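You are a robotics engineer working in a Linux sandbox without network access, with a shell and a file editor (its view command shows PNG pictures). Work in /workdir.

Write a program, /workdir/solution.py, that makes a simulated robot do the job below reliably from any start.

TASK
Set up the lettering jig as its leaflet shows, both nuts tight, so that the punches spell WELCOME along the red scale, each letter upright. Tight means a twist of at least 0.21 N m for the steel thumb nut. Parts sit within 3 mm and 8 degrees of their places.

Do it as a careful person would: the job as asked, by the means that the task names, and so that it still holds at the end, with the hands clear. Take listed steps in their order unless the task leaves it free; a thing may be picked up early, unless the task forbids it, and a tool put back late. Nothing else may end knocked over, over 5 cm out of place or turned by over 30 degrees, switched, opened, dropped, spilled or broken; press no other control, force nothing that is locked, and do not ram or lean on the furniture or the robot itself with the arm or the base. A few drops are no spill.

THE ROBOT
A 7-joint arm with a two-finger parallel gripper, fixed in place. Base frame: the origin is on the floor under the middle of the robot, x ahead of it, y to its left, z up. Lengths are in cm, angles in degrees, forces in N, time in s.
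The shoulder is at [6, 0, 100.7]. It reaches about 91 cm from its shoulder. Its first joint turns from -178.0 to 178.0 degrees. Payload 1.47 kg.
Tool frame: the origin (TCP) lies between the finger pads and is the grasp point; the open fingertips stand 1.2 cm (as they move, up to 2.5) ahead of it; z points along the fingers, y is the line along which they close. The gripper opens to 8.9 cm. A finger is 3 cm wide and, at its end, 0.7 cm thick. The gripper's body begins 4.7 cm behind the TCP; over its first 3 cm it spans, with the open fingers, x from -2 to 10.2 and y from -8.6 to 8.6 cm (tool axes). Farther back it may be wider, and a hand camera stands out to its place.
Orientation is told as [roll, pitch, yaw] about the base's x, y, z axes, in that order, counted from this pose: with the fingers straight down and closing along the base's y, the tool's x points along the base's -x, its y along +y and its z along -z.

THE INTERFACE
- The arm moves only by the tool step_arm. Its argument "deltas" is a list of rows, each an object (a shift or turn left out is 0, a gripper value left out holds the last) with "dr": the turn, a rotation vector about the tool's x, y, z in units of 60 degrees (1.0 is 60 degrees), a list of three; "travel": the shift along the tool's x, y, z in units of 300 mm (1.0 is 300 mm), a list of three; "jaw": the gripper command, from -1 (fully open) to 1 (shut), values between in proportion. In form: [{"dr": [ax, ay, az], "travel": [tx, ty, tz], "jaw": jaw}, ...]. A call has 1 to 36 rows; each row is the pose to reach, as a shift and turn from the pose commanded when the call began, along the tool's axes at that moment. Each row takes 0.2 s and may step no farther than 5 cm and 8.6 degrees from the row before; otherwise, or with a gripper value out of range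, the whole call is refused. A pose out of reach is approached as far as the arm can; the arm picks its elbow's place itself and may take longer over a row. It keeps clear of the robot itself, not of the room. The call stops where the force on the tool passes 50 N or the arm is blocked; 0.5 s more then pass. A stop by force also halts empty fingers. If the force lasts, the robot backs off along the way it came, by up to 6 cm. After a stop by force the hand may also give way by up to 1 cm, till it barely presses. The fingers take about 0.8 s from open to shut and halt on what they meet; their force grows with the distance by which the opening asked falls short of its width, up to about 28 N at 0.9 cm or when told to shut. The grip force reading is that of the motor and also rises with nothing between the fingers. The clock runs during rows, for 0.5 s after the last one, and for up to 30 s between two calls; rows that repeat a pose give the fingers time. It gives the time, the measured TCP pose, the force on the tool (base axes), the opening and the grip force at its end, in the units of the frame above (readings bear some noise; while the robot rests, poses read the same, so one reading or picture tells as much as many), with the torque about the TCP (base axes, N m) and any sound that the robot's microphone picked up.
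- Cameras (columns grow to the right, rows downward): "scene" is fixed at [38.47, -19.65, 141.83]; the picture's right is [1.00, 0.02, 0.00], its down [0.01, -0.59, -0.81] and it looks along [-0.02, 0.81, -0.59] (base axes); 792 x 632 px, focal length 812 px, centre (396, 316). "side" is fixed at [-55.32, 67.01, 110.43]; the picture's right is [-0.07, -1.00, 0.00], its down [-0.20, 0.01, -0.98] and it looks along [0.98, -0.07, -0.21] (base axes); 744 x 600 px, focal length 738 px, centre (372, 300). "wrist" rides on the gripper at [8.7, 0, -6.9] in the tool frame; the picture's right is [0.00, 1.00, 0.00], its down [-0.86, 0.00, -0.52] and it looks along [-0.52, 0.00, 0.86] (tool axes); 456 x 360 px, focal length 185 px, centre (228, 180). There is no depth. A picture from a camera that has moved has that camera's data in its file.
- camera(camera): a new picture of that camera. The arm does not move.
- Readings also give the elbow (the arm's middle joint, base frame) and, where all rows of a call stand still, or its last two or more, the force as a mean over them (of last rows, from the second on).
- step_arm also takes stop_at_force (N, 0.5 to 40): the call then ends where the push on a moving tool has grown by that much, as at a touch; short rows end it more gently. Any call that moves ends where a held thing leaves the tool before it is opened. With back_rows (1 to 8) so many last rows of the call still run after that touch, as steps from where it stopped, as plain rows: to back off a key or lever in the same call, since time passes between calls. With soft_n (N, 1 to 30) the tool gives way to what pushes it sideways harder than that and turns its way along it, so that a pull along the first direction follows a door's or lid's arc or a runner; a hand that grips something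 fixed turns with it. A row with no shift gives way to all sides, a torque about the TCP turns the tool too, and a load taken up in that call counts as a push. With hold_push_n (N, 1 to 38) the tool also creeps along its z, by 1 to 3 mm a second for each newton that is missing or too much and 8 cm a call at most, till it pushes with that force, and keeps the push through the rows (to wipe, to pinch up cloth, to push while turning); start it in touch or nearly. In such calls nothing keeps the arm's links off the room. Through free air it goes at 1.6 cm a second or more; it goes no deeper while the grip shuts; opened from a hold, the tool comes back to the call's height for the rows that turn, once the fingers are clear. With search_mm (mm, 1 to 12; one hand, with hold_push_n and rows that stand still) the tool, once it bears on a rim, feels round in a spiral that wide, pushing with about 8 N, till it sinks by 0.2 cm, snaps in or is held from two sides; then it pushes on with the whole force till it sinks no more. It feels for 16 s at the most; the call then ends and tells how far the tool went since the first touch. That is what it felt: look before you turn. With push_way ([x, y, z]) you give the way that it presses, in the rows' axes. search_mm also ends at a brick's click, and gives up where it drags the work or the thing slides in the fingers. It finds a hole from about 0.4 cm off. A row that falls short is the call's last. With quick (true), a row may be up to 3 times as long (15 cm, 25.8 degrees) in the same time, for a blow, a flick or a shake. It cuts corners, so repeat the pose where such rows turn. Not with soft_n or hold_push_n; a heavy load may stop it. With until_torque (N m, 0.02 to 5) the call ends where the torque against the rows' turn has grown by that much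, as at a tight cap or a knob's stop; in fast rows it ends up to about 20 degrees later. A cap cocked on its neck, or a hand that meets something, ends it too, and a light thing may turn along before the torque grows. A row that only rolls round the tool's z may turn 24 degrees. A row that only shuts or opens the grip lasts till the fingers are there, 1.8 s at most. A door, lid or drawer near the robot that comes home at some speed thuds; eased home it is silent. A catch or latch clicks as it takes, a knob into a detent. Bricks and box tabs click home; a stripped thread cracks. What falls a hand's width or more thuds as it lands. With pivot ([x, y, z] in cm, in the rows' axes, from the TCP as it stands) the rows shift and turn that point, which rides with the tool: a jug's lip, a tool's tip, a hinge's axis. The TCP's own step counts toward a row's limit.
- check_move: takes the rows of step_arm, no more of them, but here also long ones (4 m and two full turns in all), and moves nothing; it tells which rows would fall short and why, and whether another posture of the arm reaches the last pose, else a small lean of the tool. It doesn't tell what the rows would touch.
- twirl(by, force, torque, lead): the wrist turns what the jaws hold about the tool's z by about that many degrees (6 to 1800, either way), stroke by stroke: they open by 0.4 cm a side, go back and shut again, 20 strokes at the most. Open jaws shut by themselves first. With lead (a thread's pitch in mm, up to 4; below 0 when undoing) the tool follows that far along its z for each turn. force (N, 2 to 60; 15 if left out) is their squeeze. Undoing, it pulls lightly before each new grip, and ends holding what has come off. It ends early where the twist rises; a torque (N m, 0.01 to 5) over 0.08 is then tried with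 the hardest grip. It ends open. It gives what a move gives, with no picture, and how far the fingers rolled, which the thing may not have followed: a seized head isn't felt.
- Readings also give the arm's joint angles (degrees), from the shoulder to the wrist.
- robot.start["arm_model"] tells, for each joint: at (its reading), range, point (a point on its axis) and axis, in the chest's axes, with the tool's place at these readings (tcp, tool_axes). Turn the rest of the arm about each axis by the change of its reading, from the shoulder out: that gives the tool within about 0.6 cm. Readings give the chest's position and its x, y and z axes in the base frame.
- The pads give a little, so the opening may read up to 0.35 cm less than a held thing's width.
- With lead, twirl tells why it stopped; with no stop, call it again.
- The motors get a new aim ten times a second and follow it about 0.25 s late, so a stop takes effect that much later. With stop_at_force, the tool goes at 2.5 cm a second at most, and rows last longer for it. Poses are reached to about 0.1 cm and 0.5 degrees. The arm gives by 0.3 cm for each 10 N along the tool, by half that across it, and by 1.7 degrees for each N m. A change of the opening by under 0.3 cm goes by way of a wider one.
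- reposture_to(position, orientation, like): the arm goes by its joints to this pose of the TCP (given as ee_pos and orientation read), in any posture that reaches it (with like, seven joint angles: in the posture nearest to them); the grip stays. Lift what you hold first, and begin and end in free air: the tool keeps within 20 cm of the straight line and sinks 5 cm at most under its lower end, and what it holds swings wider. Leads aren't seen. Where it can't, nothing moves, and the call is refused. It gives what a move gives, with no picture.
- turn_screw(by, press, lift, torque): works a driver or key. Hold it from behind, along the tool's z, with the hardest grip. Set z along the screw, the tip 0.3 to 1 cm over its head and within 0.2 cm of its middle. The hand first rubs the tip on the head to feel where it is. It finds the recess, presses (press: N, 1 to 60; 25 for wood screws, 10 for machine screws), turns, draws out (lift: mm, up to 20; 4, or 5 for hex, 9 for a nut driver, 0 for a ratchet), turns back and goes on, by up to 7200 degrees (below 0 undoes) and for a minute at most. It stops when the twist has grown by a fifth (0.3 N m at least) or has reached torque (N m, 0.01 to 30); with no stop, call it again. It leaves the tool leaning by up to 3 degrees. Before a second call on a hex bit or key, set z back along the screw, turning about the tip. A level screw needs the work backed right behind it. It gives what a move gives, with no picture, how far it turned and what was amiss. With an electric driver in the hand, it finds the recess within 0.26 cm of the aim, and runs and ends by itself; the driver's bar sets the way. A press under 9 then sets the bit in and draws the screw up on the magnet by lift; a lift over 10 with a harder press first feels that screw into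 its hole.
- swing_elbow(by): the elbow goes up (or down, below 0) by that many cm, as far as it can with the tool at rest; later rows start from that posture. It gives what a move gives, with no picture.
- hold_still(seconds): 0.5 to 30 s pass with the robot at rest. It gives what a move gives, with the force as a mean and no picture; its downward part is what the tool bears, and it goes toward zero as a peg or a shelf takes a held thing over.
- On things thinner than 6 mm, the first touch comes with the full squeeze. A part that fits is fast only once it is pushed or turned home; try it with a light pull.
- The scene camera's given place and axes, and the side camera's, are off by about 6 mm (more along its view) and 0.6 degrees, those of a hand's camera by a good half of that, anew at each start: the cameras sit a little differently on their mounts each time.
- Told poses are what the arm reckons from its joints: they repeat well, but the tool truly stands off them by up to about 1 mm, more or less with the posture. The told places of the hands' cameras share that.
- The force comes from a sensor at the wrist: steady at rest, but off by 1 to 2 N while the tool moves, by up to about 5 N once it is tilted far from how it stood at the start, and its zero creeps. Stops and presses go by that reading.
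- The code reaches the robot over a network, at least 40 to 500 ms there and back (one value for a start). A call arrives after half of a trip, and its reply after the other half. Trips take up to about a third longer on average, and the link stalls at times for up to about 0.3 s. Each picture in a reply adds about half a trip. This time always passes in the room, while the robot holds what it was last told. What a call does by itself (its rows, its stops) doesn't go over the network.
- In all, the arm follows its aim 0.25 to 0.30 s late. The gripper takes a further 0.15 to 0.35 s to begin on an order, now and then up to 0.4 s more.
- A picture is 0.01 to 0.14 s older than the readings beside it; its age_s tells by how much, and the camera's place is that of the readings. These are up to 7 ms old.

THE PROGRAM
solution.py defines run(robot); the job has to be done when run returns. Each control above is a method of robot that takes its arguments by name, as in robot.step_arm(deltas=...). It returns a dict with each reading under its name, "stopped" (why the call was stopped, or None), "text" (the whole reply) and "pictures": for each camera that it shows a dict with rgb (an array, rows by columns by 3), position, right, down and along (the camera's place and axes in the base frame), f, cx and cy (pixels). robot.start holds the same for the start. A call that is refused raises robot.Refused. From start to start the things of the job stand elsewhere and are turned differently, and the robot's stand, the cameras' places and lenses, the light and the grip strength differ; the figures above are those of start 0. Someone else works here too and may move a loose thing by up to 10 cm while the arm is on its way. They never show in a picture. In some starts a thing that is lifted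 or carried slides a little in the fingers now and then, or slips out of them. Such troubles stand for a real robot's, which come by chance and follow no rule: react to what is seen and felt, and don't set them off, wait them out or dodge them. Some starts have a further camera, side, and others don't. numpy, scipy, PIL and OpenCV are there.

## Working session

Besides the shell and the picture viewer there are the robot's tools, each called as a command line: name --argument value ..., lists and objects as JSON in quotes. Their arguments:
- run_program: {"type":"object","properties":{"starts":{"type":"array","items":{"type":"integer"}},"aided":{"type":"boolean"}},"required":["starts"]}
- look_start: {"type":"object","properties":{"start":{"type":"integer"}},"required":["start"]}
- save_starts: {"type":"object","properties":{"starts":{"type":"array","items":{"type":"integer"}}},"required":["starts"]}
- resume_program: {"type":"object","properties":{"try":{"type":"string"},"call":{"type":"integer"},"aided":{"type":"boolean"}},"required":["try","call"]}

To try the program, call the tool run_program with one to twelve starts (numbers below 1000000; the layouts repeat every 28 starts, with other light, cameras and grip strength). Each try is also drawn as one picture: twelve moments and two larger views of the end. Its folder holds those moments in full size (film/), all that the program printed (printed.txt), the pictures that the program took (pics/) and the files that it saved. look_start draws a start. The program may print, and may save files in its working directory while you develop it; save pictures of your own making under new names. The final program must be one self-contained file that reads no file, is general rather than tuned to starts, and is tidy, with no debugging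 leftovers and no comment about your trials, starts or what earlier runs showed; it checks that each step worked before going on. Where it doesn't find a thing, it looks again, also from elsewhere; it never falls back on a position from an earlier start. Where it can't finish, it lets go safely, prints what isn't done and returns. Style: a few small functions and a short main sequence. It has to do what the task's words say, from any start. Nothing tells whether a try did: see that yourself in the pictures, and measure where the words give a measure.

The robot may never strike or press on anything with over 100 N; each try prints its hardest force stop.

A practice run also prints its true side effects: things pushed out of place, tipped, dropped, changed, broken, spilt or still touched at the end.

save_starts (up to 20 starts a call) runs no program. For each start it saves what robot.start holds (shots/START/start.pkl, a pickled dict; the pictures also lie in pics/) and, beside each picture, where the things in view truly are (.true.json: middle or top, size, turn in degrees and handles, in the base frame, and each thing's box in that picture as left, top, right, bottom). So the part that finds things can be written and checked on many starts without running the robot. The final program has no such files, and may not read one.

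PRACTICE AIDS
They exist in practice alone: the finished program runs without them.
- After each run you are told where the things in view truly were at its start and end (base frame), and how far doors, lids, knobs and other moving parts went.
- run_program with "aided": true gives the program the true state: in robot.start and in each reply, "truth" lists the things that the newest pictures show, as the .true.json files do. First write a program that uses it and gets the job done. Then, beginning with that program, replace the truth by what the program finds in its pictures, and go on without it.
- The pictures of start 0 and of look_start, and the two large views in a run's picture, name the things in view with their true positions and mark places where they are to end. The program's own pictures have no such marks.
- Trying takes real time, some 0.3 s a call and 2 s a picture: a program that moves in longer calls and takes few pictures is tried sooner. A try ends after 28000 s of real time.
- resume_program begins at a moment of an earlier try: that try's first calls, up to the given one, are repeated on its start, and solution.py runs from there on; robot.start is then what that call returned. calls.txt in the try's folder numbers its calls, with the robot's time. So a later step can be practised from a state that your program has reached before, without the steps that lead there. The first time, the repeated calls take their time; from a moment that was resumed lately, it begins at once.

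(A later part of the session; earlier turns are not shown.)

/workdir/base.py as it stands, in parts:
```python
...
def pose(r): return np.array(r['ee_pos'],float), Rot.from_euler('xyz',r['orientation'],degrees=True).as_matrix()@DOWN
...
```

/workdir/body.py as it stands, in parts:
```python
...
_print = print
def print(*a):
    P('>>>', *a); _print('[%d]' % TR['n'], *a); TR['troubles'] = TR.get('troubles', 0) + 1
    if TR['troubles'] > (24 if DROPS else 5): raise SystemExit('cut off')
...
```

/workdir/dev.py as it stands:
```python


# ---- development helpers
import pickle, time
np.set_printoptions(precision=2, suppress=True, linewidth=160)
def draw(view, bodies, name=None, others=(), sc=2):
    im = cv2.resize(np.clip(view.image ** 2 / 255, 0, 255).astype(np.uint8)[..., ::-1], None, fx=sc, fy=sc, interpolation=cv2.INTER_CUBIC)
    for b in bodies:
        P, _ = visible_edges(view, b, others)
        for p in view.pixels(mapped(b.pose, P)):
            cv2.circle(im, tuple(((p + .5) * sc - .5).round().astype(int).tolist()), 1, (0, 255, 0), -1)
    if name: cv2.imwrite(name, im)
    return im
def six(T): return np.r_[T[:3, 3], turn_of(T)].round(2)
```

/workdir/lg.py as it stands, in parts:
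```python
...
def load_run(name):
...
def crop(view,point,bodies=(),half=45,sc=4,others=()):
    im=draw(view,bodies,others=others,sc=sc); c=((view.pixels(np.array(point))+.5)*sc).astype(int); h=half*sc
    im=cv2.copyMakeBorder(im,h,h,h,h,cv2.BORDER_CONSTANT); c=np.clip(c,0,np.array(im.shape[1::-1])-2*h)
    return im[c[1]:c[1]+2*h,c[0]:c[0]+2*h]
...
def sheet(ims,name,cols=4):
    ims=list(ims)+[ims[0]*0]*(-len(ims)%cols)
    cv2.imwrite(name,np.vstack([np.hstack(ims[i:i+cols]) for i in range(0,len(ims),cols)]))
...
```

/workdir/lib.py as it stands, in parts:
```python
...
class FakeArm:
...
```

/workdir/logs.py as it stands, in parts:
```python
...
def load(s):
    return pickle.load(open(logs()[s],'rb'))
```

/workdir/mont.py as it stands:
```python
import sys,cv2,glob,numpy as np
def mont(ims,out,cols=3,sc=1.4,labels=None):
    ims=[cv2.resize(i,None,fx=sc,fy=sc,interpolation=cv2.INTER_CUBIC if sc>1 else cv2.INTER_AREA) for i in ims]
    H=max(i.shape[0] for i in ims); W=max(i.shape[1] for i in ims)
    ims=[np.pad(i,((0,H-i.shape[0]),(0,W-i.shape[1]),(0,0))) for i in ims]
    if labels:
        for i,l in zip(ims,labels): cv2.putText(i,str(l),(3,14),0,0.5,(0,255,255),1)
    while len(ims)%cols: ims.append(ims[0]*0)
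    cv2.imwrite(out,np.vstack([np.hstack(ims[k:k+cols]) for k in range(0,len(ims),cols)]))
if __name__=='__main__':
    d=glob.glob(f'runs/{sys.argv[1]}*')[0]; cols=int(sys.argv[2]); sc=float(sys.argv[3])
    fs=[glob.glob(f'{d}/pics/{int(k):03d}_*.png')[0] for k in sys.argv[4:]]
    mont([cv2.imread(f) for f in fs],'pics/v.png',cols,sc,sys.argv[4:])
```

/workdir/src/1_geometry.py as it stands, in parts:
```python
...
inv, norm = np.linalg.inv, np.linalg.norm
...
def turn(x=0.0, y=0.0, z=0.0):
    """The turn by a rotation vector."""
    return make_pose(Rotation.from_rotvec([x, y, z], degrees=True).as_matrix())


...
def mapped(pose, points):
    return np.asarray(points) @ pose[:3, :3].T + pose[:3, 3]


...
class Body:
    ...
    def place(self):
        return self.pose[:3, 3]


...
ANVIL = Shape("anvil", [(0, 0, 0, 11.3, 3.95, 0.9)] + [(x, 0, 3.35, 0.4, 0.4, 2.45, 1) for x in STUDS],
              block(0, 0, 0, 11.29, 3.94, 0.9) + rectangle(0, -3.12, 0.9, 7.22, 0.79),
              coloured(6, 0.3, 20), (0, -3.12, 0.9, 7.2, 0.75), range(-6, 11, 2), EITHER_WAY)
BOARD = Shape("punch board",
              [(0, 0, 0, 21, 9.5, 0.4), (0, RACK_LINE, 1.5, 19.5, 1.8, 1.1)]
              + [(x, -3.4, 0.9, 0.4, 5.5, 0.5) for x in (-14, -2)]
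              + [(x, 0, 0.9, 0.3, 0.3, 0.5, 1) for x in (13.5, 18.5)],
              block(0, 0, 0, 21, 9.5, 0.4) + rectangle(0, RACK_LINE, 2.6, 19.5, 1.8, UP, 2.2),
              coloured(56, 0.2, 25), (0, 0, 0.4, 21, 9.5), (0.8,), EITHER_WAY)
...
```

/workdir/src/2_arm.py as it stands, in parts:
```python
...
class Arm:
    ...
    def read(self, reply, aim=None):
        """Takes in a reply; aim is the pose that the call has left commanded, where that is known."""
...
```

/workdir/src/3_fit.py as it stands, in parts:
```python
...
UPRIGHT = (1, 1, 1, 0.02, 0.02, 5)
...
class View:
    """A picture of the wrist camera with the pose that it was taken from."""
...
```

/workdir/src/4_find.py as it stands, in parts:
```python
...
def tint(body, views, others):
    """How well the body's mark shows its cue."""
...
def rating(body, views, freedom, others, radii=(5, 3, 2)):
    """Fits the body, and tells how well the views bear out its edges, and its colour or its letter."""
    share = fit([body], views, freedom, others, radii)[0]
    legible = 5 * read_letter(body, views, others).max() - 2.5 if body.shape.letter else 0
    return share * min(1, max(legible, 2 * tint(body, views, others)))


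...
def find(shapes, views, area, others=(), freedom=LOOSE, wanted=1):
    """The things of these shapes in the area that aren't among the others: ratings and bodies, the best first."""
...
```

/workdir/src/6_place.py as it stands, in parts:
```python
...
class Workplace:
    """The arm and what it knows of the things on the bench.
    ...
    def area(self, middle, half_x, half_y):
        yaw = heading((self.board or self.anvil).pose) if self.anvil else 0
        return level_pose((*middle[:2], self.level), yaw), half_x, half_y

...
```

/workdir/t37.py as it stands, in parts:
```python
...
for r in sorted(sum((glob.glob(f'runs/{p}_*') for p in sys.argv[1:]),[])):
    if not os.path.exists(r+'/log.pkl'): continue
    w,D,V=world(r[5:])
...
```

```bash
cd /workdir; cat lib.py; for r in runs/033_*; do echo $r; head -8 $r/trace.txt | cut -c1-220; done
```

```text
import glob, json, os
exec(''.join(open(f).read() for f in sorted(glob.glob('/workdir/src/*.py'))) + open('/workdir/dev.py').read())
from mont import mont
class FakeArm:
    def __init__(s, lens=np.eye(4), gap=8.88): s.lens_error=lens; s.gap=gap; s.casts=[]
def picture(path):
    j=json.load(open(path.replace('.png','.json'))); j['rgb']=cv2.imread(path)[...,::-1]; return j
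runs/033_start102
[28] stock -CEELM-OW [('ate', -8.1, -6.6, 1.6, 3), ('bar', -8.1, 0.0, 2.2, 0), ('cer', 18.5, 0.2, 1.2, 2), ('cer', 15.8, -13.1, 0.4, 3), ('nut', 7.3, 0.9, 1.2, 5), ('nut', 17.5, -4.1, 1.3, 22)]
[31] rise -0.06 level 73.98 [ 8.  -9.   2.8] [-0.2 -0.1  0.3] [ 0.06 -0.21  0.33 -0.09  0.18 -0.12]
[31] survey lens [ 0.04 -0.24  0.38 -0.11  0.2  -0.12] anvil [ 31.82  68.01  74.83  -0.    -0.02 -45.16] board [ 53.87  41.01  74.37   0.01   0.07 -45.91]
[34]   closed gap 0.8 off [-0.04 -0.05  0.19] F [-0.4  0.4  0.1] hover []
[42] refind anvil [ 1.17 -2.76 -0.   -0.    0.02 14.21] [np.float64(72.0), np.float64(68.7)] err[-0.01  0.14 -0.07] tilt 0/0
[45]   closed gap 0.8 off [-0.01 -0.03  0.02] F [ 0.4  0.2 -0.2] hover []
[53] refind anvil [ 1.24 -4.2  -0.    0.    0.02 20.97] [np.float64(69.7), np.float64(68.4)] err[ 0.02  0.07 -0.07] tilt 0/0
[59] inspect door plate True [-8.1 -6.6  1.6] ratings 0.69 0.69 1 err[-0.04  0.15  0.04] tilt 0/0  
runs/033_start103
[28] stock -CEELM-OW [('ate', -8.1, -6.6, 1.6, 4), ('bar', -0.2, -1.6, 2.1, 5), ('cer', 2.3, -13.4, 0.4, 1), ('cer', -10.4, 11.7, 0.3, 1), ('nut', -12.5, -12.1, 0.4, 3), ('nut', -4.2, -12.3, 0.4, 1)]
[31] rise -0.01 level 73.94 [ 8.  -9.   2.8] [-0.2 -0.3  0.3] [ 0.14 -0.05 -0.69 -0.22 -0.01  0.09]
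[31] survey lens [ 0.14 -0.06 -0.69 -0.23 -0.01  0.09] anvil [ 28.25  71.48  74.83  -0.    -0.02 -45.02] board [ 50.2   43.16  74.33   0.02   0.01 -44.93]
[34]   closed gap 0.82 off [-0.11 -0.03  0.13] F [-0.7 -0.5  0.3] hover []
[42] refind anvil [ 1.13 -2.74 -0.    0.    0.02 14.31] [np.float64(74.7), np.float64(70.3)] err[-0.09  0.05 -0.07] tilt 0/0
[45]   closed gap 0.82 off [0.01 0.02 0.01] F [-0.1 -0.2  0.3] hover []
[53] refind anvil [ 1.3  -5.75 -0.    0.    0.02 28.1 ] [np.float64(70.0), np.float64(69.7)] err[-0.   -0.   -0.07] tilt 0/0
[59] inspect door plate True [-8.1 -6.6  1.6] ratings 0.97 0.97 1 err[-0.08  0.09 -0.02] tilt 0/0  
runs/033_start106
[28] stock -CEELM-OW [('ate', -8.1, -6.6, 1.7, 3), ('bar', -7.3, 3.2, 1.8, 24), ('cer', 7.5, -3.8, 1.1, 2), ('cer', 18.5, 0.1, 1.1, 2), ('nut', 15.0, -5.7, 1.1, 0), ('nut', 10.9, -10.6, 0.7, 33)]
[31] rise -0.15 level 74.07 [8.  1.  2.7] [-0.6 -0.1  0.4] [-0.09 -0.28 -0.06 -0.61  0.01 -0.39]
[31] survey lens [-0.09 -0.37  0.06 -0.66  0.02 -0.39] anvil [ 24.87  67.96  74.83   0.    -0.   -45.25] board [ 46.82  39.66  74.37   0.03   0.01 -44.92]
[34]   closed gap 0.8 off [ 0.1  -0.05  0.11] F [-2.3  0.8 -0.1] hover []
[42] refind anvil [ 1.37 -2.62  0.   -0.    0.   13.68] [np.float64(70.8), np.float64(65.6)] err[ 0.17  0.04 -0.07] tilt 0/0
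[45]   closed gap 0.8 off [ 0.04 -0.07 -0.01] F [ 0.4 -0.4 -0.1] hover []
[53] refind anvil [ 1.39 -3.2   0.   -0.    0.   16.54] [np.float64(69.9), np.float64(65.5)] err[ 0.18  0.01 -0.07] tilt 0/0
[59] inspect door plate True [-8.1 -6.6  1.6] ratings 0.66 0.66 1 err[0.14 0.05 0.02] tilt 0/0  
runs/033_start111
[28] stock -CEELM-OW [('ate', -8.0, -6.6, 1.6, 3), ('bar', -8.0, -0.0, 2.2, 1), ('nut', 16.7, 0.5, 1.1, 1), ('cer', 9.6, -11.3, 0.7, 89), ('nut', 8.6, 2.5, 1.2, 5), ('cer', 11.9, 12.1, 0.5, 3)]
[31] rise -0.11 level 74.10 [ 8.1 -7.   2.7] [-0.2  0.1  0.4] [ 0.29  0.03 -0.64 -0.23  0.46  0.01]
[31] survey lens [ 0.27 -0.01 -0.56 -0.25  0.49  0.04] anvil [ 24.69  60.82  74.89  -0.    -0.02 -44.8 ] board [ 46.66  32.52  74.38   0.01   0.02 -44.88]
[37] inspect door plate True [-8.  -6.6  1.6] ratings 0.78 0.78 1 err[0.04 0.02 0.03] tilt 0/0  
[37] grip door plate cost 0.19 direct True open 5.0 lean 0 wrist 87 spare 27.2 hold [ 0.   -0.    2.22] cpu 0
[41]   closed gap 3.6 off [ 0.01 -0.03  0.02] F [-0.5 -0.3  0.6] hover [0.84]
[43] DROP door plate [-31.    2.7   8.1]
[43] >>> Trouble: dropped.
runs/033_start84
[28] stock -CEELM-OW [('ate', -8.1, -6.6, 1.6, 3), ('bar', -2.3, -1.4, 2.2, 1), ('cer', 13.4, 0.0, 1.1, 1), ('nut', -7.0, -12.9, 0.3, 3), ('cer', 11.6, -10.4, 0.7, 34), ('nut', 11.8, -6.0, 1.1, 11)]
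[31] rise -0.19 level 74.09 [18.  -9.   2.7] [-0.2  0.   0.6] [-0.15  0.52 -0.31 -0.05  0.01  0.13]
[31] survey lens [-0.16  0.41 -0.15 -0.13  0.03  0.16] anvil [ 24.68  75.07  74.81  -0.    -0.01 -45.07] board [ 47.53  47.3   74.37   0.01  -0.02 -43.77]
[34]   closed gap 0.81 off [-0.1  0.  -0. ] F [ 1.2 -0.1  0. ] hover []
[42] refind anvil [ 0.81 -2.87 -0.   -0.    0.01 14.65] [np.float64(77.8), np.float64(72.3)] err[ 0.02  0.07 -0.09] tilt 0/0
[45]   closed gap 0.81 off [-0.06 -0.04 -0.04] F [-0.1  0.6  0.3] hover []
[50] REPOSE [92.5, -15.5, -12.9, 124.2, -5.2, 50.8, 3.8] None
[57] refind anvil [ 1.18 -5.84 -0.    0.    0.01 28.57] [np.float64(73.1), np.float64(71.7)] err[-0.02  0.11 -0.09] tilt 0/0
runs/033_start87
[14] >>> Trouble: the punch board is not to be seen.
[14] REPOSE [85.1, 50.9, 20.2, 43.0, -18.3, 63.1, 6.1] None
[16] REPOSE [28.2, 2.4, -2.8, 101.4, 0.2, 54.3, 0.0] None
[18] REPOSE [39.5, 2.4, 9.9, 101.6, -0.7, 54.2, 0.5] None
[42] >>> Trouble: the anvil and the board could not be measured.
[42] REPOSE [13.1, -2.8, 25.4, 143.4, -33.1, 25.8, 66.2] None
[44] REPOSE [7.6, 2.7, 18.1, 101.2, -1.3, 54.5, 0.7] None
[46] REPOSE [44.8, 2.3, 4.6, 101.7, -0.3, 53.9, 0.2] None
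runs/033_start89
[14] >>> Trouble: the punch board is not to be seen.
[14] REPOSE [93.6, 43.7, 14.0, 54.5, -11.6, 58.1, 4.5] None
[16] REPOSE [37.1, 2.4, -8.2, 101.3, 0.4, 54.2, -0.4] None
[18] REPOSE [48.3, 2.5, 5.1, 101.1, -0.6, 54.4, 0.8] None
[28] >>> Trouble: the punch board is not to be seen.
[28] REPOSE [93.3, 44.1, 14.8, 53.7, -12.5, 58.6, 5.4] None
[30] REPOSE [36.3, 2.6, -7.2, 101.0, 0.2, 54.7, 0.1] None
[32] REPOSE [47.5, 2.6, 6.0, 101.1, -0.8, 54.5, 0.9] None
runs/033_start91
[28] stock -CE--M-OW [('ate', -7.9, -6.6, 1.4, 3), ('bar', -11.7, -10.9, 1.0, 16), ('cer', -54.3, 12.2, 2.9, 93), ('cer', 11.3, -3.2, 1.2, 1), ('cer', 6.6, -4.9, 1.3, 3), ('nut', 17.2, 1.7, 1.3, 2), ('h E', -7.6, 7.2, 4.
[31] rise 0.26 level 73.61 [10.  -9.   3.1] [0.3 0.  0.6] [ 0.22 -0.89  0.44 -0.71 -0.14 -0.24]
[31] survey lens [ 0.23 -0.93  0.15 -0.71 -0.14 -0.3 ] anvil [ 31.81  69.16  74.78   0.    -0.   -44.49] board [ 54.22  41.58  74.37  -0.    -0.01 -44.76]
[34]   closed gap 0.8 off [-0.06  0.3   0.04] F [ 3.6 -2.9  0.4] hover []
[42] refind anvil [ 1.68 -2.65  0.   -0.    0.   14.3 ] [np.float64(72.8), np.float64(69.8)] err[ 0.95  0.69 -0.12] tilt 0/0
[45]   closed gap 0.8 off [ 0.   -0.82  0.07] F [-6.5  4.   0.4] hover []
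[53] refind anvil [ 2.06 -2.73  0.   -0.    0.   14.36] [np.float64(72.6), np.float64(69.6)] err[ 2.06  1.97 -0.12] tilt 0/0
[57] >>> Trouble: the fingers did not get hold.
runs/033_start93
[14] >>> Trouble: the punch board is not to be seen.
[14] REPOSE [32.9, 47.4, 28.0, 49.7, -24.3, 61.8, 9.1] None
[16] REPOSE [-19.9, 2.7, -2.5, 99.9, -0.2, 55.5, 0.5] None
[18] REPOSE [15.5, 2.8, -14.5, 99.7, 0.8, 55.8, -0.2] None
[28] >>> Trouble: the punch board is not to be seen.
[28] REPOSE [41.2, 46.3, 9.9, 48.2, -8.4, 61.1, 3.0] None
[30] REPOSE [-19.3, 2.7, -3.4, 99.7, 0.1, 55.8, 0.2] None
[32] REPOSE [16.2, 3.0, -15.3, 99.5, 1.0, 55.8, -0.5] None
runs/033_start97
[28] stock -CEELM-OW [('ate', -8.0, -6.6, 1.6, 4), ('bar', -1.8, -3.2, 2.2, 0), ('cer', 8.1, -7.9, 1.1, 1), ('cer', 14.7, 10.2, 0.7, 34), ('nut', 7.7, 2.3, 1.2, 7), ('nut', 14.6, -6.3, 1.1, 1)]
[31] rise -0.15 level 74.12 [-18.   -0.9   2.7] [-0.3  0.   0.7] [-0.25 -0.02  0.12  0.03 -0.43  0.02]
[31] survey lens [-0.26 -0.11  0.24 -0.03 -0.4   0.02] anvil [ 24.68  67.89  74.88  -0.    -0.01 -45.2 ] board [ 47.49  39.91  74.39  -0.01   0.01 -38.55]
[34]   closed gap 0.79 off [-0.03 -0.06  0.08] F [-1.2  0.1 -0.3] hover []
[42] refind anvil [ 1.07 -2.67 -0.    0.    0.01 13.62] [np.float64(70.8), np.float64(65.5)] err[-0.06 -0.06 -0.02] tilt 0/0
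[45]   closed gap 0.79 off [-0.   -0.01  0.02] F [ 2.4 -0.2  0. ] hover []
[53] refind anvil [ 1.03 -3.3  -0.    0.    0.01 16.67] [np.float64(69.9), np.float64(65.4)] err[-0.13 -0.07 -0.02] tilt 0/0
[59] inspect door plate True [-8.  -6.6  1.5] ratings 0.86 0.86 1 err[-0.1  -0.08  0.04] tilt 1/0  
```

```bash
cd /workdir; ls runs | wc -l; ls runs/*/views.pkl | wc -l; du -sh runs; df -h . | tail -1; grep -h "survey lens" runs/03[0-3]*/trace.txt | cut -c1-70; python3 - <<'E'
from lg import *
D,home,B=load_run('033_start91')
ns=sorted(D)[:20]
print(ns)
for t in D[ns[5]].truth: print(t)
E
```

```text
50
44
6.0G	runs
/dev/vda        252G  7.7G   74G  10% /
[29] survey lens [-0.24 -0.45 -0.49 -0.28 -0.16 -0.01] anvil [ 24.84  
[29] survey lens [ 0.29  0.08  0.69  0.38  0.3  -0.04] anvil [ 28.16  
[29] survey lens [ 0.42 -0.39 -0.19 -0.32  0.02 -0.24] anvil [ 24.67  
[29] survey lens [-0.23 -0.51 -0.02  0.19  0.04 -0.06] anvil [ 24.66  
[29] survey lens [ 0.17 -0.06 -0.03 -0.06  0.51  0.19] anvil [ 28.28  
[29] survey lens [-0.25 -0.01 -0.19 -0.07  0.41 -0.19] anvil [ 31.74  
[29] survey lens [-0.28  0.29 -0.08  0.15  0.05 -0.25] anvil [ 31.84  
[29] survey lens [ 0.02  0.52 -0.11  0.21  0.26 -0.05] anvil [ 24.6   
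[29] survey lens [ 0.01  0.2  -0.71  0.05  0.11 -0.14] anvil [ 24.84  
[29] survey lens [-0.45  0.34  0.84  0.1  -0.12  0.14] anvil [ 28.25  
[29] survey lens [ 0.2  -0.25  0.35 -0.01 -0.1  -0.08] anvil [ 17.64  
[29] survey lens [-0.23 -0.52 -0.06  0.12  0.06 -0.05] anvil [ 24.66  
[29] survey lens [ 0.15  0.04  0.43  0.26 -0.14 -0.1 ] anvil [ 24.6   
[29] survey lens [ 0.17 -0.07 -0.02 -0.07  0.53  0.2 ] anvil [ 28.29  
[29] survey lens [-0.03 -0.12  0.67 -0.43  0.2  -0.18] anvil [ 24.76  
[29] survey lens [ 0.19  0.02  0.02 -0.12 -0.19  0.4 ] anvil [ 28.27  
[29] survey lens [-0.17 -0.14 -0.06 -0.08  0.06  0.16] anvil [ 21.27  
[29] survey lens [ 0.34 -0.31 -0.12 -0.07 -0.02 -0.03] anvil [ 70.59  
[29] survey lens [ 0.1  -0.34  0.01  0.16  0.06 -0.22] anvil [ 21.27  
[29] survey lens [-0.15 -0.09 -0.29  0.05 -0.22  0.06] anvil [ 21.18  
[29] survey lens [-0.05  0.09  1.07 -0.24  0.09  0.28] anvil [ 31.94  
[29] survey lens [-0.15  0.15 -0.36  0.37  0.09 -0.1 ] anvil [ 28.34  
[29] survey lens [-0.33 -0.03  0.89  0.06  0.22  0.09] anvil [ 31.73  
[29] survey lens [-0.13  0.12 -0.02 -0.24 -0.02 -0.38] anvil [ 21.27  
[29] survey lens [ 0.36 -0.07  0.11 -0.04 -0.39  0.05] anvil [ 28.3   
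[41] survey lens [ 0.02  0.18  0.22  0.01  0.09 -0.12] anvil [ 24.71  
[31] survey lens [ 0.04 -0.24  0.38 -0.11  0.2  -0.12] anvil [ 31.82  
[31] survey lens [ 0.14 -0.06 -0.69 -0.23 -0.01  0.09] anvil [ 28.25  
[31] survey lens [-0.09 -0.37  0.06 -0.66  0.02 -0.39] anvil [ 24.87  
[31] survey lens [ 0.27 -0.01 -0.56 -0.25  0.49  0.04] anvil [ 24.69  
[31] survey lens [-0.16  0.41 -0.15 -0.13  0.03  0.16] anvil [ 24.68  
[101] survey lens [-0.49  0.37  0.28  0.2  -0.28  0.13] anvil [ 31.88 
[73] survey lens [-0.18 -0.06  0.06 -0.6   0.51  0.25] anvil [ 21.34  
[31] survey lens [ 0.23 -0.93  0.15 -0.71 -0.14 -0.3 ] anvil [ 31.81  
[87] survey lens [ 0.09 -0.59  0.05  0.11  0.54  0.05] anvil [ 70.46  
[31] survey lens [-0.26 -0.11  0.24 -0.03 -0.4   0.02] anvil [ 24.68  
[2, 4, 6, 8, 10, 12, 14, 16, 18, 20, 22, 24, 26, 28, 38, 40, 42, 49, 51, 53]
{'name': 'blank door plate', 'centre': [43.6, 41.3, 75.9], 'size': [21.6, 3.6, 0.3], 'yaw': -45.0, 'tilt': 0, 'foot_top_z': [75.8, 76.1]}
{'name': 'blue guide bar', 'centre': [37.3, 41.5, 75.2], 'size': [21.6, 3.2, 1.6], 'yaw': 135.0, 'tilt': 17, 'foot_top_z': [74.0, 76.5]}
{'name': 'black spacer', 'centre': [55.2, 32.3, 75.5], 'size': [2.2, 2.2, 1.4], 'yaw': 124.0, 'tilt': 0, 'foot_top_z': [74.8, 76.2]}
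{'name': 'black spacer', 'centre': [59.8, 30.1, 75.5], 'size': [2.2, 2.2, 1.4], 'yaw': 160.0, 'tilt': 0, 'foot_top_z': [74.8, 76.2]}
{'name': 'green letter punch', 'centre': [49.5, 54.6, 78.4], 'size': [1.2, 1.2, 7.2], 'yaw': -45.0, 'tilt': 0, 'foot_top_z': [74.8, 82.0]}
{'name': 'red letter punch', 'centre': [52.6, 51.4, 78.4], 'size': [1.2, 1.2, 7.2], 'yaw': -45.0, 'tilt': 0, 'foot_top_z': [74.8, 82.0]}
{'name': 'red letter punch', 'centre': [55.8, 48.3, 78.4], 'size': [1.2, 1.2, 7.2], 'yaw': -45.0, 'tilt': 0, 'foot_top_z': [74.8, 82.0]}
{'name': 'yellow letter punch', 'centre': [58.9, 45.2, 78.4], 'size': [1.2, 1.2, 7.2], 'yaw': -45.0, 'tilt': 0, 'foot_top_z': [74.8, 82.0]}
{'name': 'purple letter punch', 'centre': [62.0, 42.1, 78.4], 'size': [1.2, 1.2, 7.2], 'yaw': -45.0, 'tilt': 0, 'foot_top_z': [74.8, 82.0]}
{'name': 'orange letter punch', 'centre': [68.2, 35.9, 78.4], 'size': [1.2, 1.2, 7.2], 'yaw': -45.0, 'tilt': 0, 'foot_top_z': [74.8, 82.0]}
{'name': 'blue letter punch', 'centre': [71.3, 32.7, 78.4], 'size': [1.2, 1.2, 7.2], 'yaw': -45.0, 'tilt': 0, 'foot_top_z': [74.8, 82.0]}
{'name': 'steel thumb nut', 'centre': [49.7, 25.6, 74.6], 'size': [2.9, 2.9, 1.3], 'yaw': -158.0, 'tilt': 0, 'foot_top_z': [74.0, 75.3]}
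{'name': 'steel thumb nut', 'centre': [67.5, 29.6, 75.4], 'size': [2.9, 2.9, 1.3], 'yaw': -7.0, 'tilt': 0, 'foot_top_z': [74.8, 76.1]}
{'name': 'jig anvil', 'centre': [31.8, 67.9, 77.3], 'size': [22.6, 8.0, 6.7], 'yaw': -45.0, 'tilt': 0, 'foot_top_z': [74.0, 80.7]}
{'name': 'jig leaflet', 'centre': [45.2, 82.0, 87.9], 'size': [42.0, 19.3, 26.5], 'yaw': -45.0, 'tilt': 0, 'foot_top_z': [74.6, 101.1]}
{'name': 'white letter punch', 'centre': [46.4, 57.7, 78.4], 'size': [1.2, 1.2, 7.2], 'yaw': -45.0, 'tilt': 0, 'foot_top_z': [74.8, 82.0]}
```

```bash
cd /workdir; cat > mksv.py <<'E'
# extracts the first survey's views of each run
from lib import *
import sys
os.makedirs('sv',exist_ok=True)
seen=set()
for d in sorted(glob.glob('runs/0*'),reverse=True):
    if not os.path.exists(d+'/views.pkl'): continue
    st=d.split('start')[1]
    if st in seen: continue
    f=open(d+'/views.pkl','rb'); V=[]
    tr=open(d+'/trace.txt').read().split('\n')
    n=[int(l[1:l.index(']')]) for l in tr if 'stock' in l]
    if not n: continue
    while f.peek(1):
        v=pickle.load(f)
        if v[0]>n[0]: break
        V.append(v)
    seen.add(st)
    pickle.dump((V,pickle.load(open(d+'/log.pkl','rb'))[1:]),open('sv/%s.pkl'%st,'wb'))
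    print(d,len(V),[v[0] for v in V][-11:], bool(V[-1][3]))
E
python3 mksv.py
```

```text
runs/033_start97 14 [8, 10, 12, 14, 16, 18, 20, 22, 24, 26, 28] True
runs/033_start93 42 [64, 66, 68, 70, 72, 74, 76, 78, 80, 82, 84] True
runs/033_start91 14 [8, 10, 12, 14, 16, 18, 20, 22, 24, 26, 28] True
runs/033_start89 35 [50, 52, 54, 56, 58, 60, 62, 64, 66, 68, 70] True
runs/033_start87 49 [78, 80, 82, 84, 86, 88, 90, 92, 94, 96, 98] True
runs/033_start84 14 [8, 10, 12, 14, 16, 18, 20, 22, 24, 26, 28] True
runs/033_start111 14 [8, 10, 12, 14, 16, 18, 20, 22, 24, 26, 28] True
runs/033_start106 14 [8, 10, 12, 14, 16, 18, 20, 22, 24, 26, 28] True
runs/033_start103 14 [8, 10, 12, 14, 16, 18, 20, 22, 24, 26, 28] True
runs/033_start102 14 [8, 10, 12, 14, 16, 18, 20, 22, 24, 26, 28] True
runs/032_start80 19 [18, 20, 22, 24, 26, 28, 30, 32, 34, 36, 38] True
runs/032_start79 13 [6, 8, 10, 12, 14, 16, 18, 20, 22, 24, 26] True
runs/032_start76 13 [6, 8, 10, 12, 14, 16, 18, 20, 22, 24, 26] True
runs/032_start74 13 [6, 8, 10, 12, 14, 16, 18, 20, 22, 24, 26] True
runs/032_start73 13 [6, 8, 10, 12, 14, 16, 18, 20, 22, 24, 26] True
runs/032_start72 13 [6, 8, 10, 12, 14, 16, 18, 20, 22, 24, 26] True
runs/032_start68 13 [6, 8, 10, 12, 14, 16, 18, 20, 22, 24, 26] True
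runs/032_start67 13 [6, 8, 10, 12, 14, 16, 18, 20, 22, 24, 26] True
runs/032_start65 13 [6, 8, 10, 12, 14, 16, 18, 20, 22, 24, 26] True
runs/032_start61 13 [6, 8, 10, 12, 14, 16, 18, 20, 22, 24, 26] True
runs/031_start8 13 [6, 8, 10, 12, 14, 16, 18, 20, 22, 24, 26] True
runs/031_start6 13 [6, 8, 10, 12, 14, 16, 18, 20, 22, 24, 26] True
runs/031_start4 13 [6, 8, 10, 12, 14, 16, 18, 20, 22, 24, 26] True
runs/031_start25 13 [6, 8, 10, 12, 14, 16, 18, 20, 22, 24, 26] True
runs/031_start24 13 [6, 8, 10, 12, 14, 16, 18, 20, 22, 24, 26] True
runs/031_start2 13 [6, 8, 10, 12, 14, 16, 18, 20, 22, 24, 26] True
runs/031_start19 13 [6, 8, 10, 12, 14, 16, 18, 20, 22, 24, 26] True
runs/031_start15 13 [6, 8, 10, 12, 14, 16, 18, 20, 22, 24, 26] True
runs/031_start14 13 [6, 8, 10, 12, 14, 16, 18, 20, 22, 24, 26] True
runs/031_start1 13 [6, 8, 10, 12, 14, 16, 18, 20, 22, 24, 26] True
runs/030_start7 13 [6, 8, 10, 12, 14, 16, 18, 20, 22, 24, 26] True
runs/030_start13 13 [6, 8, 10, 12, 14, 16, 18, 20, 22, 24, 26] True
runs/030_start10 13 [6, 8, 10, 12, 14, 16, 18, 20, 22, 24, 26] True
runs/030_start0 13 [6, 8, 10, 12, 14, 16, 18, 20, 22, 24, 26] True
runs/029_start3 13 [6, 8, 10, 12, 14, 16, 18, 20, 22, 24, 26] True
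runs/029_start27 13 [6, 8, 10, 12, 14, 16, 18, 20, 22, 24, 26] True
runs/029_start26 13 [6, 8, 10, 12, 14, 16, 18, 20, 22, 24, 26] True
runs/029_start22 13 [6, 8, 10, 12, 14, 16, 18, 20, 22, 24, 26] True
runs/029_start21 13 [6, 8, 10, 12, 14, 16, 18, 20, 22, 24, 26] True
```

```bash
cd /workdir; cat > t40.py <<'E'
from lib import *
import sys
def mk(V):
    arm=FakeArm(); out=[]
    for n,p,g,T in V:
        arm.gap=g; v=View(p,arm); v.truth=T; v.n=n; out.append(v)
    return arm,out
def sets():
    for f in sorted(glob.glob('sv/*.pkl'),key=lambda f:int(f[3:-4])):
        V,(L,home,B)=pickle.load(open(f,'rb')); st=int(f[3:-4])
        if st==87: yield '87a',V[7:21],L,home,B; V=V[-14:]
        elif st in (89,93): V=V[-14:]
        elif st==80: V=V[-13:]
        yield str(st),V,L,home,B
def truth(views,key):
    return next(t for v in views for t in v.truth if key in t['name'])
if __name__=='__main__':
  R={}
  for st,V,L,home,B in sets():
    arm,vs=mk(V); gl,bv,sw=vs[:-11],vs[-11:-9],vs[-9:]
    w=Workplace.__new__(Workplace); w.arm=arm; w.anvil=w.board=None; w.level=74.2
    fa=find([ANVIL],gl,w.area(home[:3,3],30,30),(),UPRIGHT)
    w.anvil=fa[0][1]; w.level=w.anvil.place[2]-0.9
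    fb=find([BOARD],bv,w.area(mapped(w.anvil.pose,(42,-3,0)),45,35),(),UPRIGHT)
    b=fb[0][1]; flip=b.pose[:3,0]@w.anvil.pose[:3,0]<0
    b.pose=b.pose@turn(z=180*flip); p0=b.pose
    r2=rating(b,bv,UPRIGHT,(),(7,5,3,2))
    R[st]=w.anvil.pose,p0,b.pose
    _print(st,'anvil %.2f'%fa[0][0],[round(s,2) for s,_ in fa[1:]],six(inv(home)@w.anvil.pose)[[0,1,2,5]],'board %.2f'%fb[0][0],[round(s,2) for s,_ in fb[1:]],flip,six(inv(B)@p0)[[0,1,2,5]],'%.2f'%r2,six(inv(B)@b.pose)[[0,1,2,5]],flush=True)
  pickle.dump(R,open('sv_rough.pk','wb'))
E
time python3 t40.py | sed 's/np.float64//g'
```

```text
Traceback (most recent call last):
  File "/workdir/t40.py", line 29, in <module>
    _print(st,'anvil %.2f'%fa[0][0],[round(s,2) for s,_ in fa[1:]],six(inv(home)@w.anvil.pose)[[0,1,2,5]],'board %.2f'%fb[0][0],[round(s,2) for s,_ in fb[1:]],flip,six(inv(B)@p0)[[0,1,2,5]],'%.2f'%r2,six(inv(B)@b.pose)[[0,1,2,5]],flush=True)
    ^^^^^^
NameError: name '_print' is not defined. Did you mean: 'print'?

real	0m1.887s
user	0m2.048s
sys	0m0.040s
```

```bash
cd /workdir; sed -i 's/_print(/print(/' t40.py; time python3 t40.py | sed 's/np.float64//g'
```

```text
0 anvil 0.70 [] [ 0.59 -0.17 -0.18  0.18] board 0.68 [] False [ 0.43 -0.39 -0.5  -0.18] 0.69 [ 0.43 -0.37 -0.49 -0.11]
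1 anvil 0.75 [] [ 0.23  0.25 -0.36 -0.55] board 0.72 [] False [ 0.34  0.06 -0.21 -0.26] 0.72 [ 0.34  0.06 -0.21 -0.26]
2 anvil 0.86 [] [ 0.06 -0.22  0.39 -0.09] board 0.57 [] False [-0.11 -0.18  0.39 -0.49] 0.46 [-0.1   0.28  0.51 -2.09]
3 anvil 0.80 [] [-0.22 -0.35 -0.43  0.03] board 0.66 [] True [-0.38 -0.35 -0.44 -0.57] 0.48 [-0.37  0.28 -0.27 -2.09]
4 anvil 0.83 [] [-0.68 -0.13 -0.05  0.42] board 0.66 [] False [-0.56 -0.06 -0.21  0.1 ] 0.67 [-0.56 -0.06 -0.2   0.08]
6 anvil 0.76 [] [-0.19  0.4   0.7   0.02] board 0.56 [] False [-0.09  0.31  0.57 -0.33] 0.55 [-0.09  0.32  0.59 -0.41]
7 anvil 0.78 [] [-0.08  0.01 -0.26  0.05] board 0.61 [] False [-0.04 -0.22 -0.27  0.24] 0.59 [-0.04 -0.04 -0.31 -0.51]
8 anvil 0.85 [] [-0.07  0.02  0.03  0.51] board 0.74 [] False [-0.06  0.14 -0.05  0.37] 0.74 [-0.06  0.14 -0.05  0.37]
10 anvil 0.63 [(0.61)] [-0.49  0.14  0.97  0.73] board 0.68 [] True [-0.57 -0.15  0.56 -0.07] 0.62 [-0.55 -0.03  0.56 -0.2 ]
13 anvil 0.79 [] [-0.5  -0.05 -0.26  0.24] board 0.71 [] False [-0.46 -0.21 -0.18 -0.62] 0.70 [-0.46 -0.19 -0.18 -0.56]
14 anvil 0.78 [] [-0.87  0.12 -0.78  0.21] board 0.72 [] False [-0.14  0.37 -0.37 -0.23] 0.73 [-0.14  0.37 -0.37 -0.23]
15 anvil 0.92 [] [-0.06  0.03 -0.72 -0.12] board 0.77 [] False [-0.07  0.05 -0.78 -0.16] 0.77 [-0.07  0.05 -0.78 -0.16]
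19 anvil 0.75 [] [ 0.2   0.31  0.47 -0.31] board 0.73 [] False [0.45 0.39 0.63 0.05] 0.72 [0.45 0.39 0.63 0.05]
21 anvil 0.79 [] [-0.86 -0.25 -1.14 -0.05] board 0.60 [] False [-0.35 -0.08 -0.75 -0.33] 0.59 [-0.35 -0.07 -0.74 -0.33]
22 anvil 0.83 [] [-0.56  0.57 -0.03  0.61] board 0.71 [] False [-0.28  0.73  0.02  0.21] 0.71 [-0.29  0.73  0.02  0.22]
24 anvil 0.68 [] [ 0.53 -0.39  0.25  0.25] board 0.74 [] False [ 0.32 -0.71 -0.11 -0.08] 0.74 [ 0.32 -0.71 -0.11 -0.08]
25 anvil 0.87 [] [-0.12 -0.04  0.41  0.21] board 0.66 [] False [-0.13 -0.01  0.33 -0.14] 0.66 [-0.13 -0.01  0.33 -0.14]
26 anvil 0.82 [] [-0.27  0.03 -0.76 -0.15] board 0.64 [] False [-0.18  0.1  -0.73 -0.14] 0.69 [-0.18  0.13 -0.72 -0.02]
27 anvil 0.84 [] [-0.19 -0.05  0.    0.07] board 0.74 [] False [-0.19  0.1   0.03  0.02] 0.74 [-0.19  0.1   0.03  0.03]
61 anvil 0.81 [] [ 0.05 -0.29 -0.07 -0.07] board 0.77 [] False [ 0.07 -0.1  -0.12  0.18] 0.77 [ 0.07 -0.1  -0.12  0.18]
65 anvil 0.82 [] [-0.3  -0.05 -0.12  0.02] board 0.76 [] False [-0.35 -0.18 -0.09  0.01] 0.75 [-0.35 -0.17 -0.07 -0.07]
67 anvil 0.70 [] [ 0.03 -0.4   0.21 -0.09] board 0.67 [] False [-0.13 -0.5  -0.04 -0.41] 0.68 [-0.13 -0.5  -0.04 -0.4 ]
68 anvil 0.77 [] [ 0.22 -0.24 -0.48 -0.01] board 0.72 [] False [ 0.29 -0.18 -0.36 -0.07] 0.73 [ 0.29 -0.17 -0.36 -0.01]
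72 anvil 0.84 [] [-0.21  0.37  0.83  0.28] board 0.76 [] False [-0.01  0.4   0.91 -0.03] 0.75 [-0.02  0.4   0.91 -0.02]
73 anvil 0.89 [] [ 0.06 -0.03  0.08  0.37] board 0.73 [] False [-0.08 -0.1  -0.44 -0.21] 0.72 [-0.08 -0.09 -0.44 -0.26]
74 anvil 0.74 [] [0.13 0.11 0.96 0.05] board 0.74 [] False [0.16 0.03 0.76 0.  ] 0.74 [0.16 0.03 0.76 0.  ]
76 anvil 0.91 [] [-0.09  0.39 -0.54 -0.36] board 0.74 [] False [ 0.31  0.25 -0.05 -0.42] 0.74 [ 0.31  0.25 -0.05 -0.42]
79 anvil 0.75 [] [-0.31 -0.15 -0.56  0.14] board 0.65 [] False [-0.07  0.08  0.12 -0.12] 0.66 [-0.07  0.1   0.09 -0.01]
80 anvil 0.83 [] [-0.11  0.21  0.28  0.15] board 0.66 [] False [-0.15  0.16  0.05 -0.29] 0.66 [-0.15  0.17  0.05 -0.29]
84 anvil 0.84 [] [-0.06  0.56 -0.35  0.02] board 0.74 [] False [ 0.05  0.5  -0.37  0.11] 0.74 [ 0.05  0.5  -0.37  0.11]
87a anvil 0.55 [(0.36)] [ 0.68  0.32 -0.03 -0.15] board 0.52 [] True [ 0.79  0.31  0.13 -1.11] 0.44 [ 0.76  0.66  0.38 -1.85]
87 anvil 0.58 [(0.4)] [ 0.67  0.36  0.01 -0.01] board 0.50 [] True [ 0.79  0.36  0.13 -1.13] 0.47 [ 0.76  0.68  0.4  -1.86]
89 anvil 0.81 [] [-0.35  0.21 -0.01 -0.07] board 0.74 [] False [-0.19  0.34 -0.05  0.06] 0.74 [-0.19  0.34 -0.04  0.06]
91 anvil 0.56 [(0.52)] [ 0.06 -0.24  0.32 -0.07] board 0.59 [] False [ 0.2  -0.32 -0.01 -0.85] 0.59 [ 0.21 -0.31 -0.01 -0.92]
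93 anvil 0.65 [] [-0.34 -0.61  0.88  0.22] board 0.50 [] True [-0.65 -0.55  0.08 -1.28] 0.42 [-0.64 -0.23  0.13 -1.69]
97 anvil 0.71 [] [0.5  0.15 0.32 0.25] board 0.76 [] False [ 0.49 -0.13  0.2  -0.01] 0.76 [ 0.49 -0.12  0.2   0.05]
102 anvil 0.66 [] [-0.01 -0.    0.68  0.27] board 0.65 [] False [-0.15 -0.13  0.34 -0.3 ] 0.65 [-0.15 -0.13  0.34 -0.3 ]
103 anvil 0.92 [] [-0.15 -0.07 -0.63  0.16] board 0.80 [] False [-0.14 -0.09 -0.72 -0.01] 0.79 [-0.14 -0.09 -0.72 -0.01]
106 anvil 0.81 [] [ 0.07  0.22  0.03 -0.16] board 0.68 [] False [ 0.11  0.03 -0.02 -0.56] 0.68 [ 0.11  0.03 -0.02 -0.57]
111 anvil 0.72 [] [-0.57 -0.15 -0.46 -0.07] board 0.67 [] False [-0.64  0.06 -0.75 -0.09] 0.68 [-0.64  0.07 -0.74 -0.06]
real	1m4.017s
user	1m3.920s
sys	0m0.155s
```

```bash
cd /workdir; cat > t41.py <<'E'
from t40 import *
ims=[]
for st,V,L,home,B in sets():
    if st not in ('10','91','87'): continue
    arm,vs=mk(V); gl,bv,sw=vs[:-11],vs[-11:-9],vs[-9:]
    w=Workplace.__new__(Workplace); w.arm=arm; w.anvil=w.board=None; w.level=74.2
    fa=find([ANVIL],gl,w.area(home[:3,3],30,30),(),UPRIGHT)
    for s,b in fa:
        print(st,s,six(inv(home)@b.pose),tint(b,gl,()))
        ims.append(crop(gl[-1],b.place,[b],half=80,sc=3))
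sheet(ims,'pics/a.png',3)
E
python3 t41.py
```

```text
10 0.6282163677793561 [-0.49  0.14  0.97 -0.    0.02  0.73] 0.84181833Traceback (most recent call last):
  File "/workdir/t41.py", line 10, in <module>
    ims.append(crop(gl[-1],b.place,[b],half=80,sc=3))
               ^^^^
NameError: name 'crop' is not defined
```

View /workdir/pics/a.png

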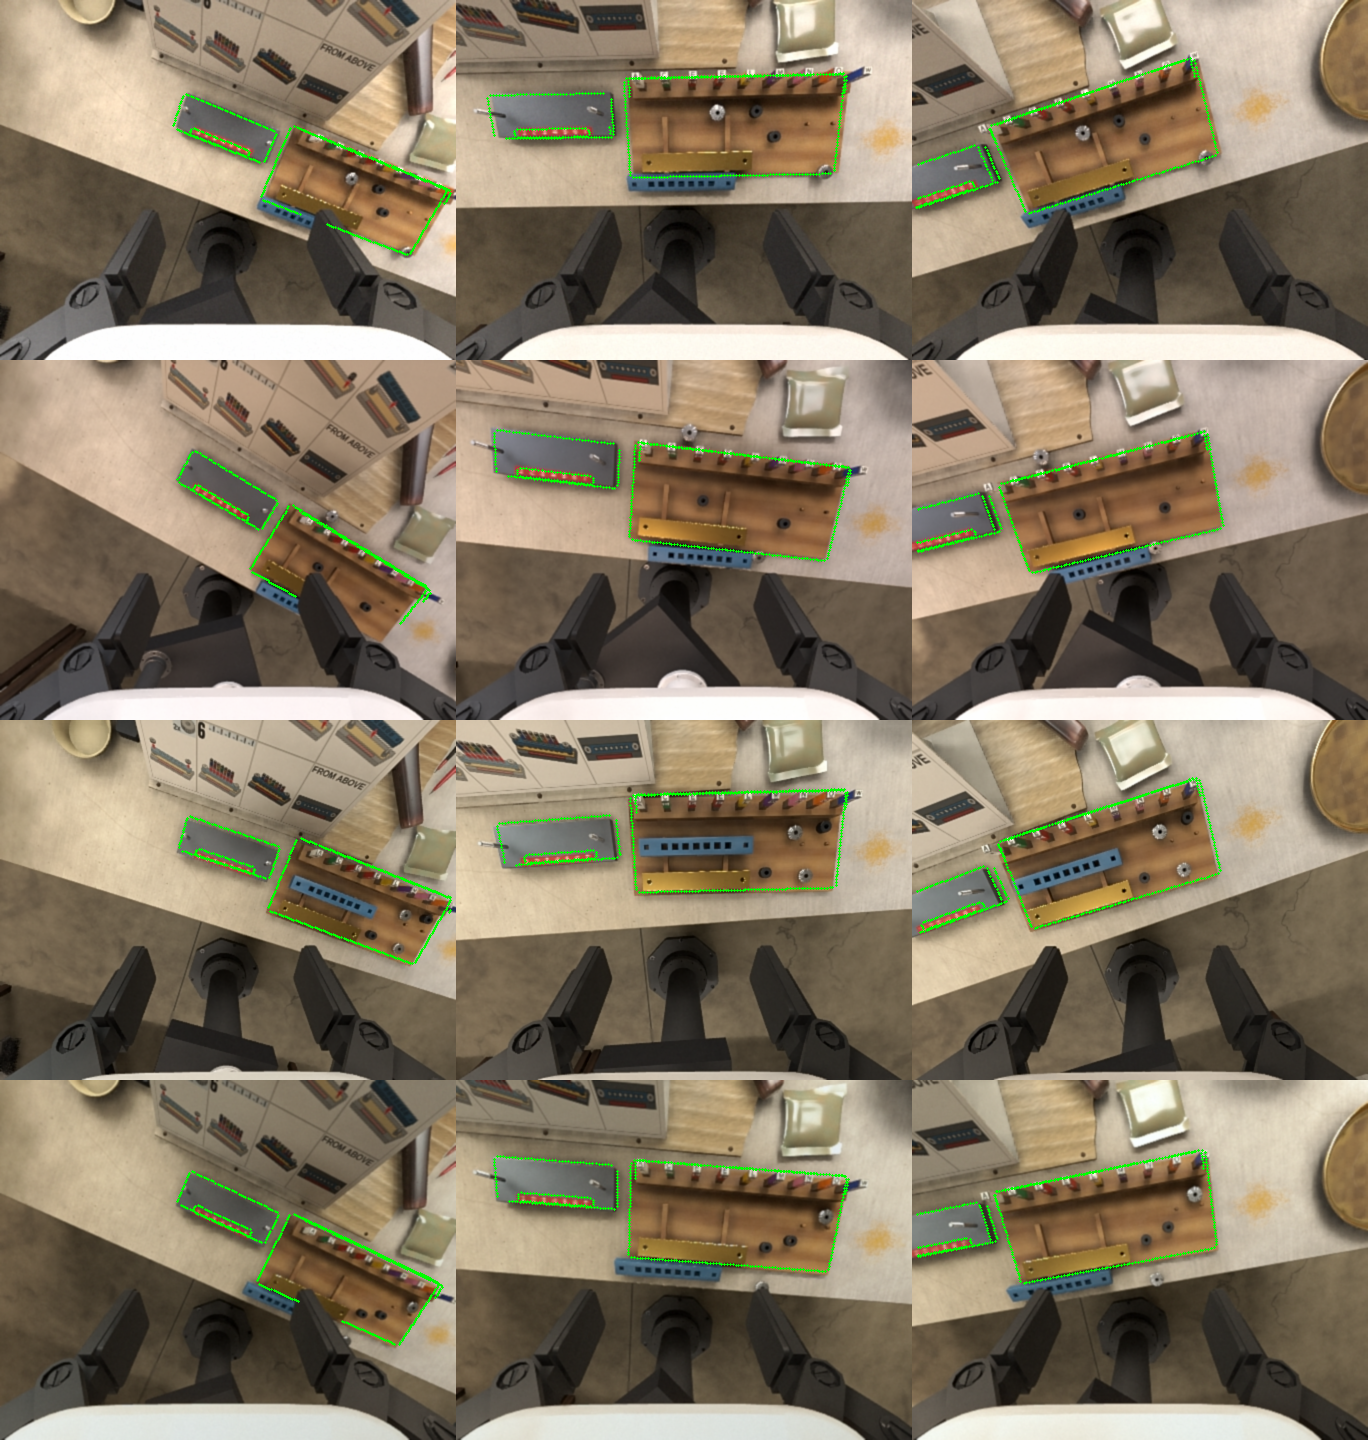

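```bash
cd /workdir; sed -i 's/from lib import/from lg import/' t40.py; python3 t41.py
```

```text
10 0.6282163677793561 [-0.49  0.14  0.97 -0.    0.02  0.73] 0.84181833
10 0.6081712330486757 [ 3.49  0.58  5.83 -0.    0.02  0.47] 0.8643109
87 0.5754684383722994 [ 0.67  0.36  0.01  0.    0.03 -0.01] 0.8638207
87 0.40419331548529436 [ 1.1   0.39  2.27  0.    0.03 -0.34] 0.88660395
91 0.5635116293922654 [ 0.06 -0.24  0.32 -0.    0.01 -0.07] 0.82407963
91 0.5212644215682142 [ 0.63 -0.39  2.35 -0.    0.    0.22] 0.848394
```

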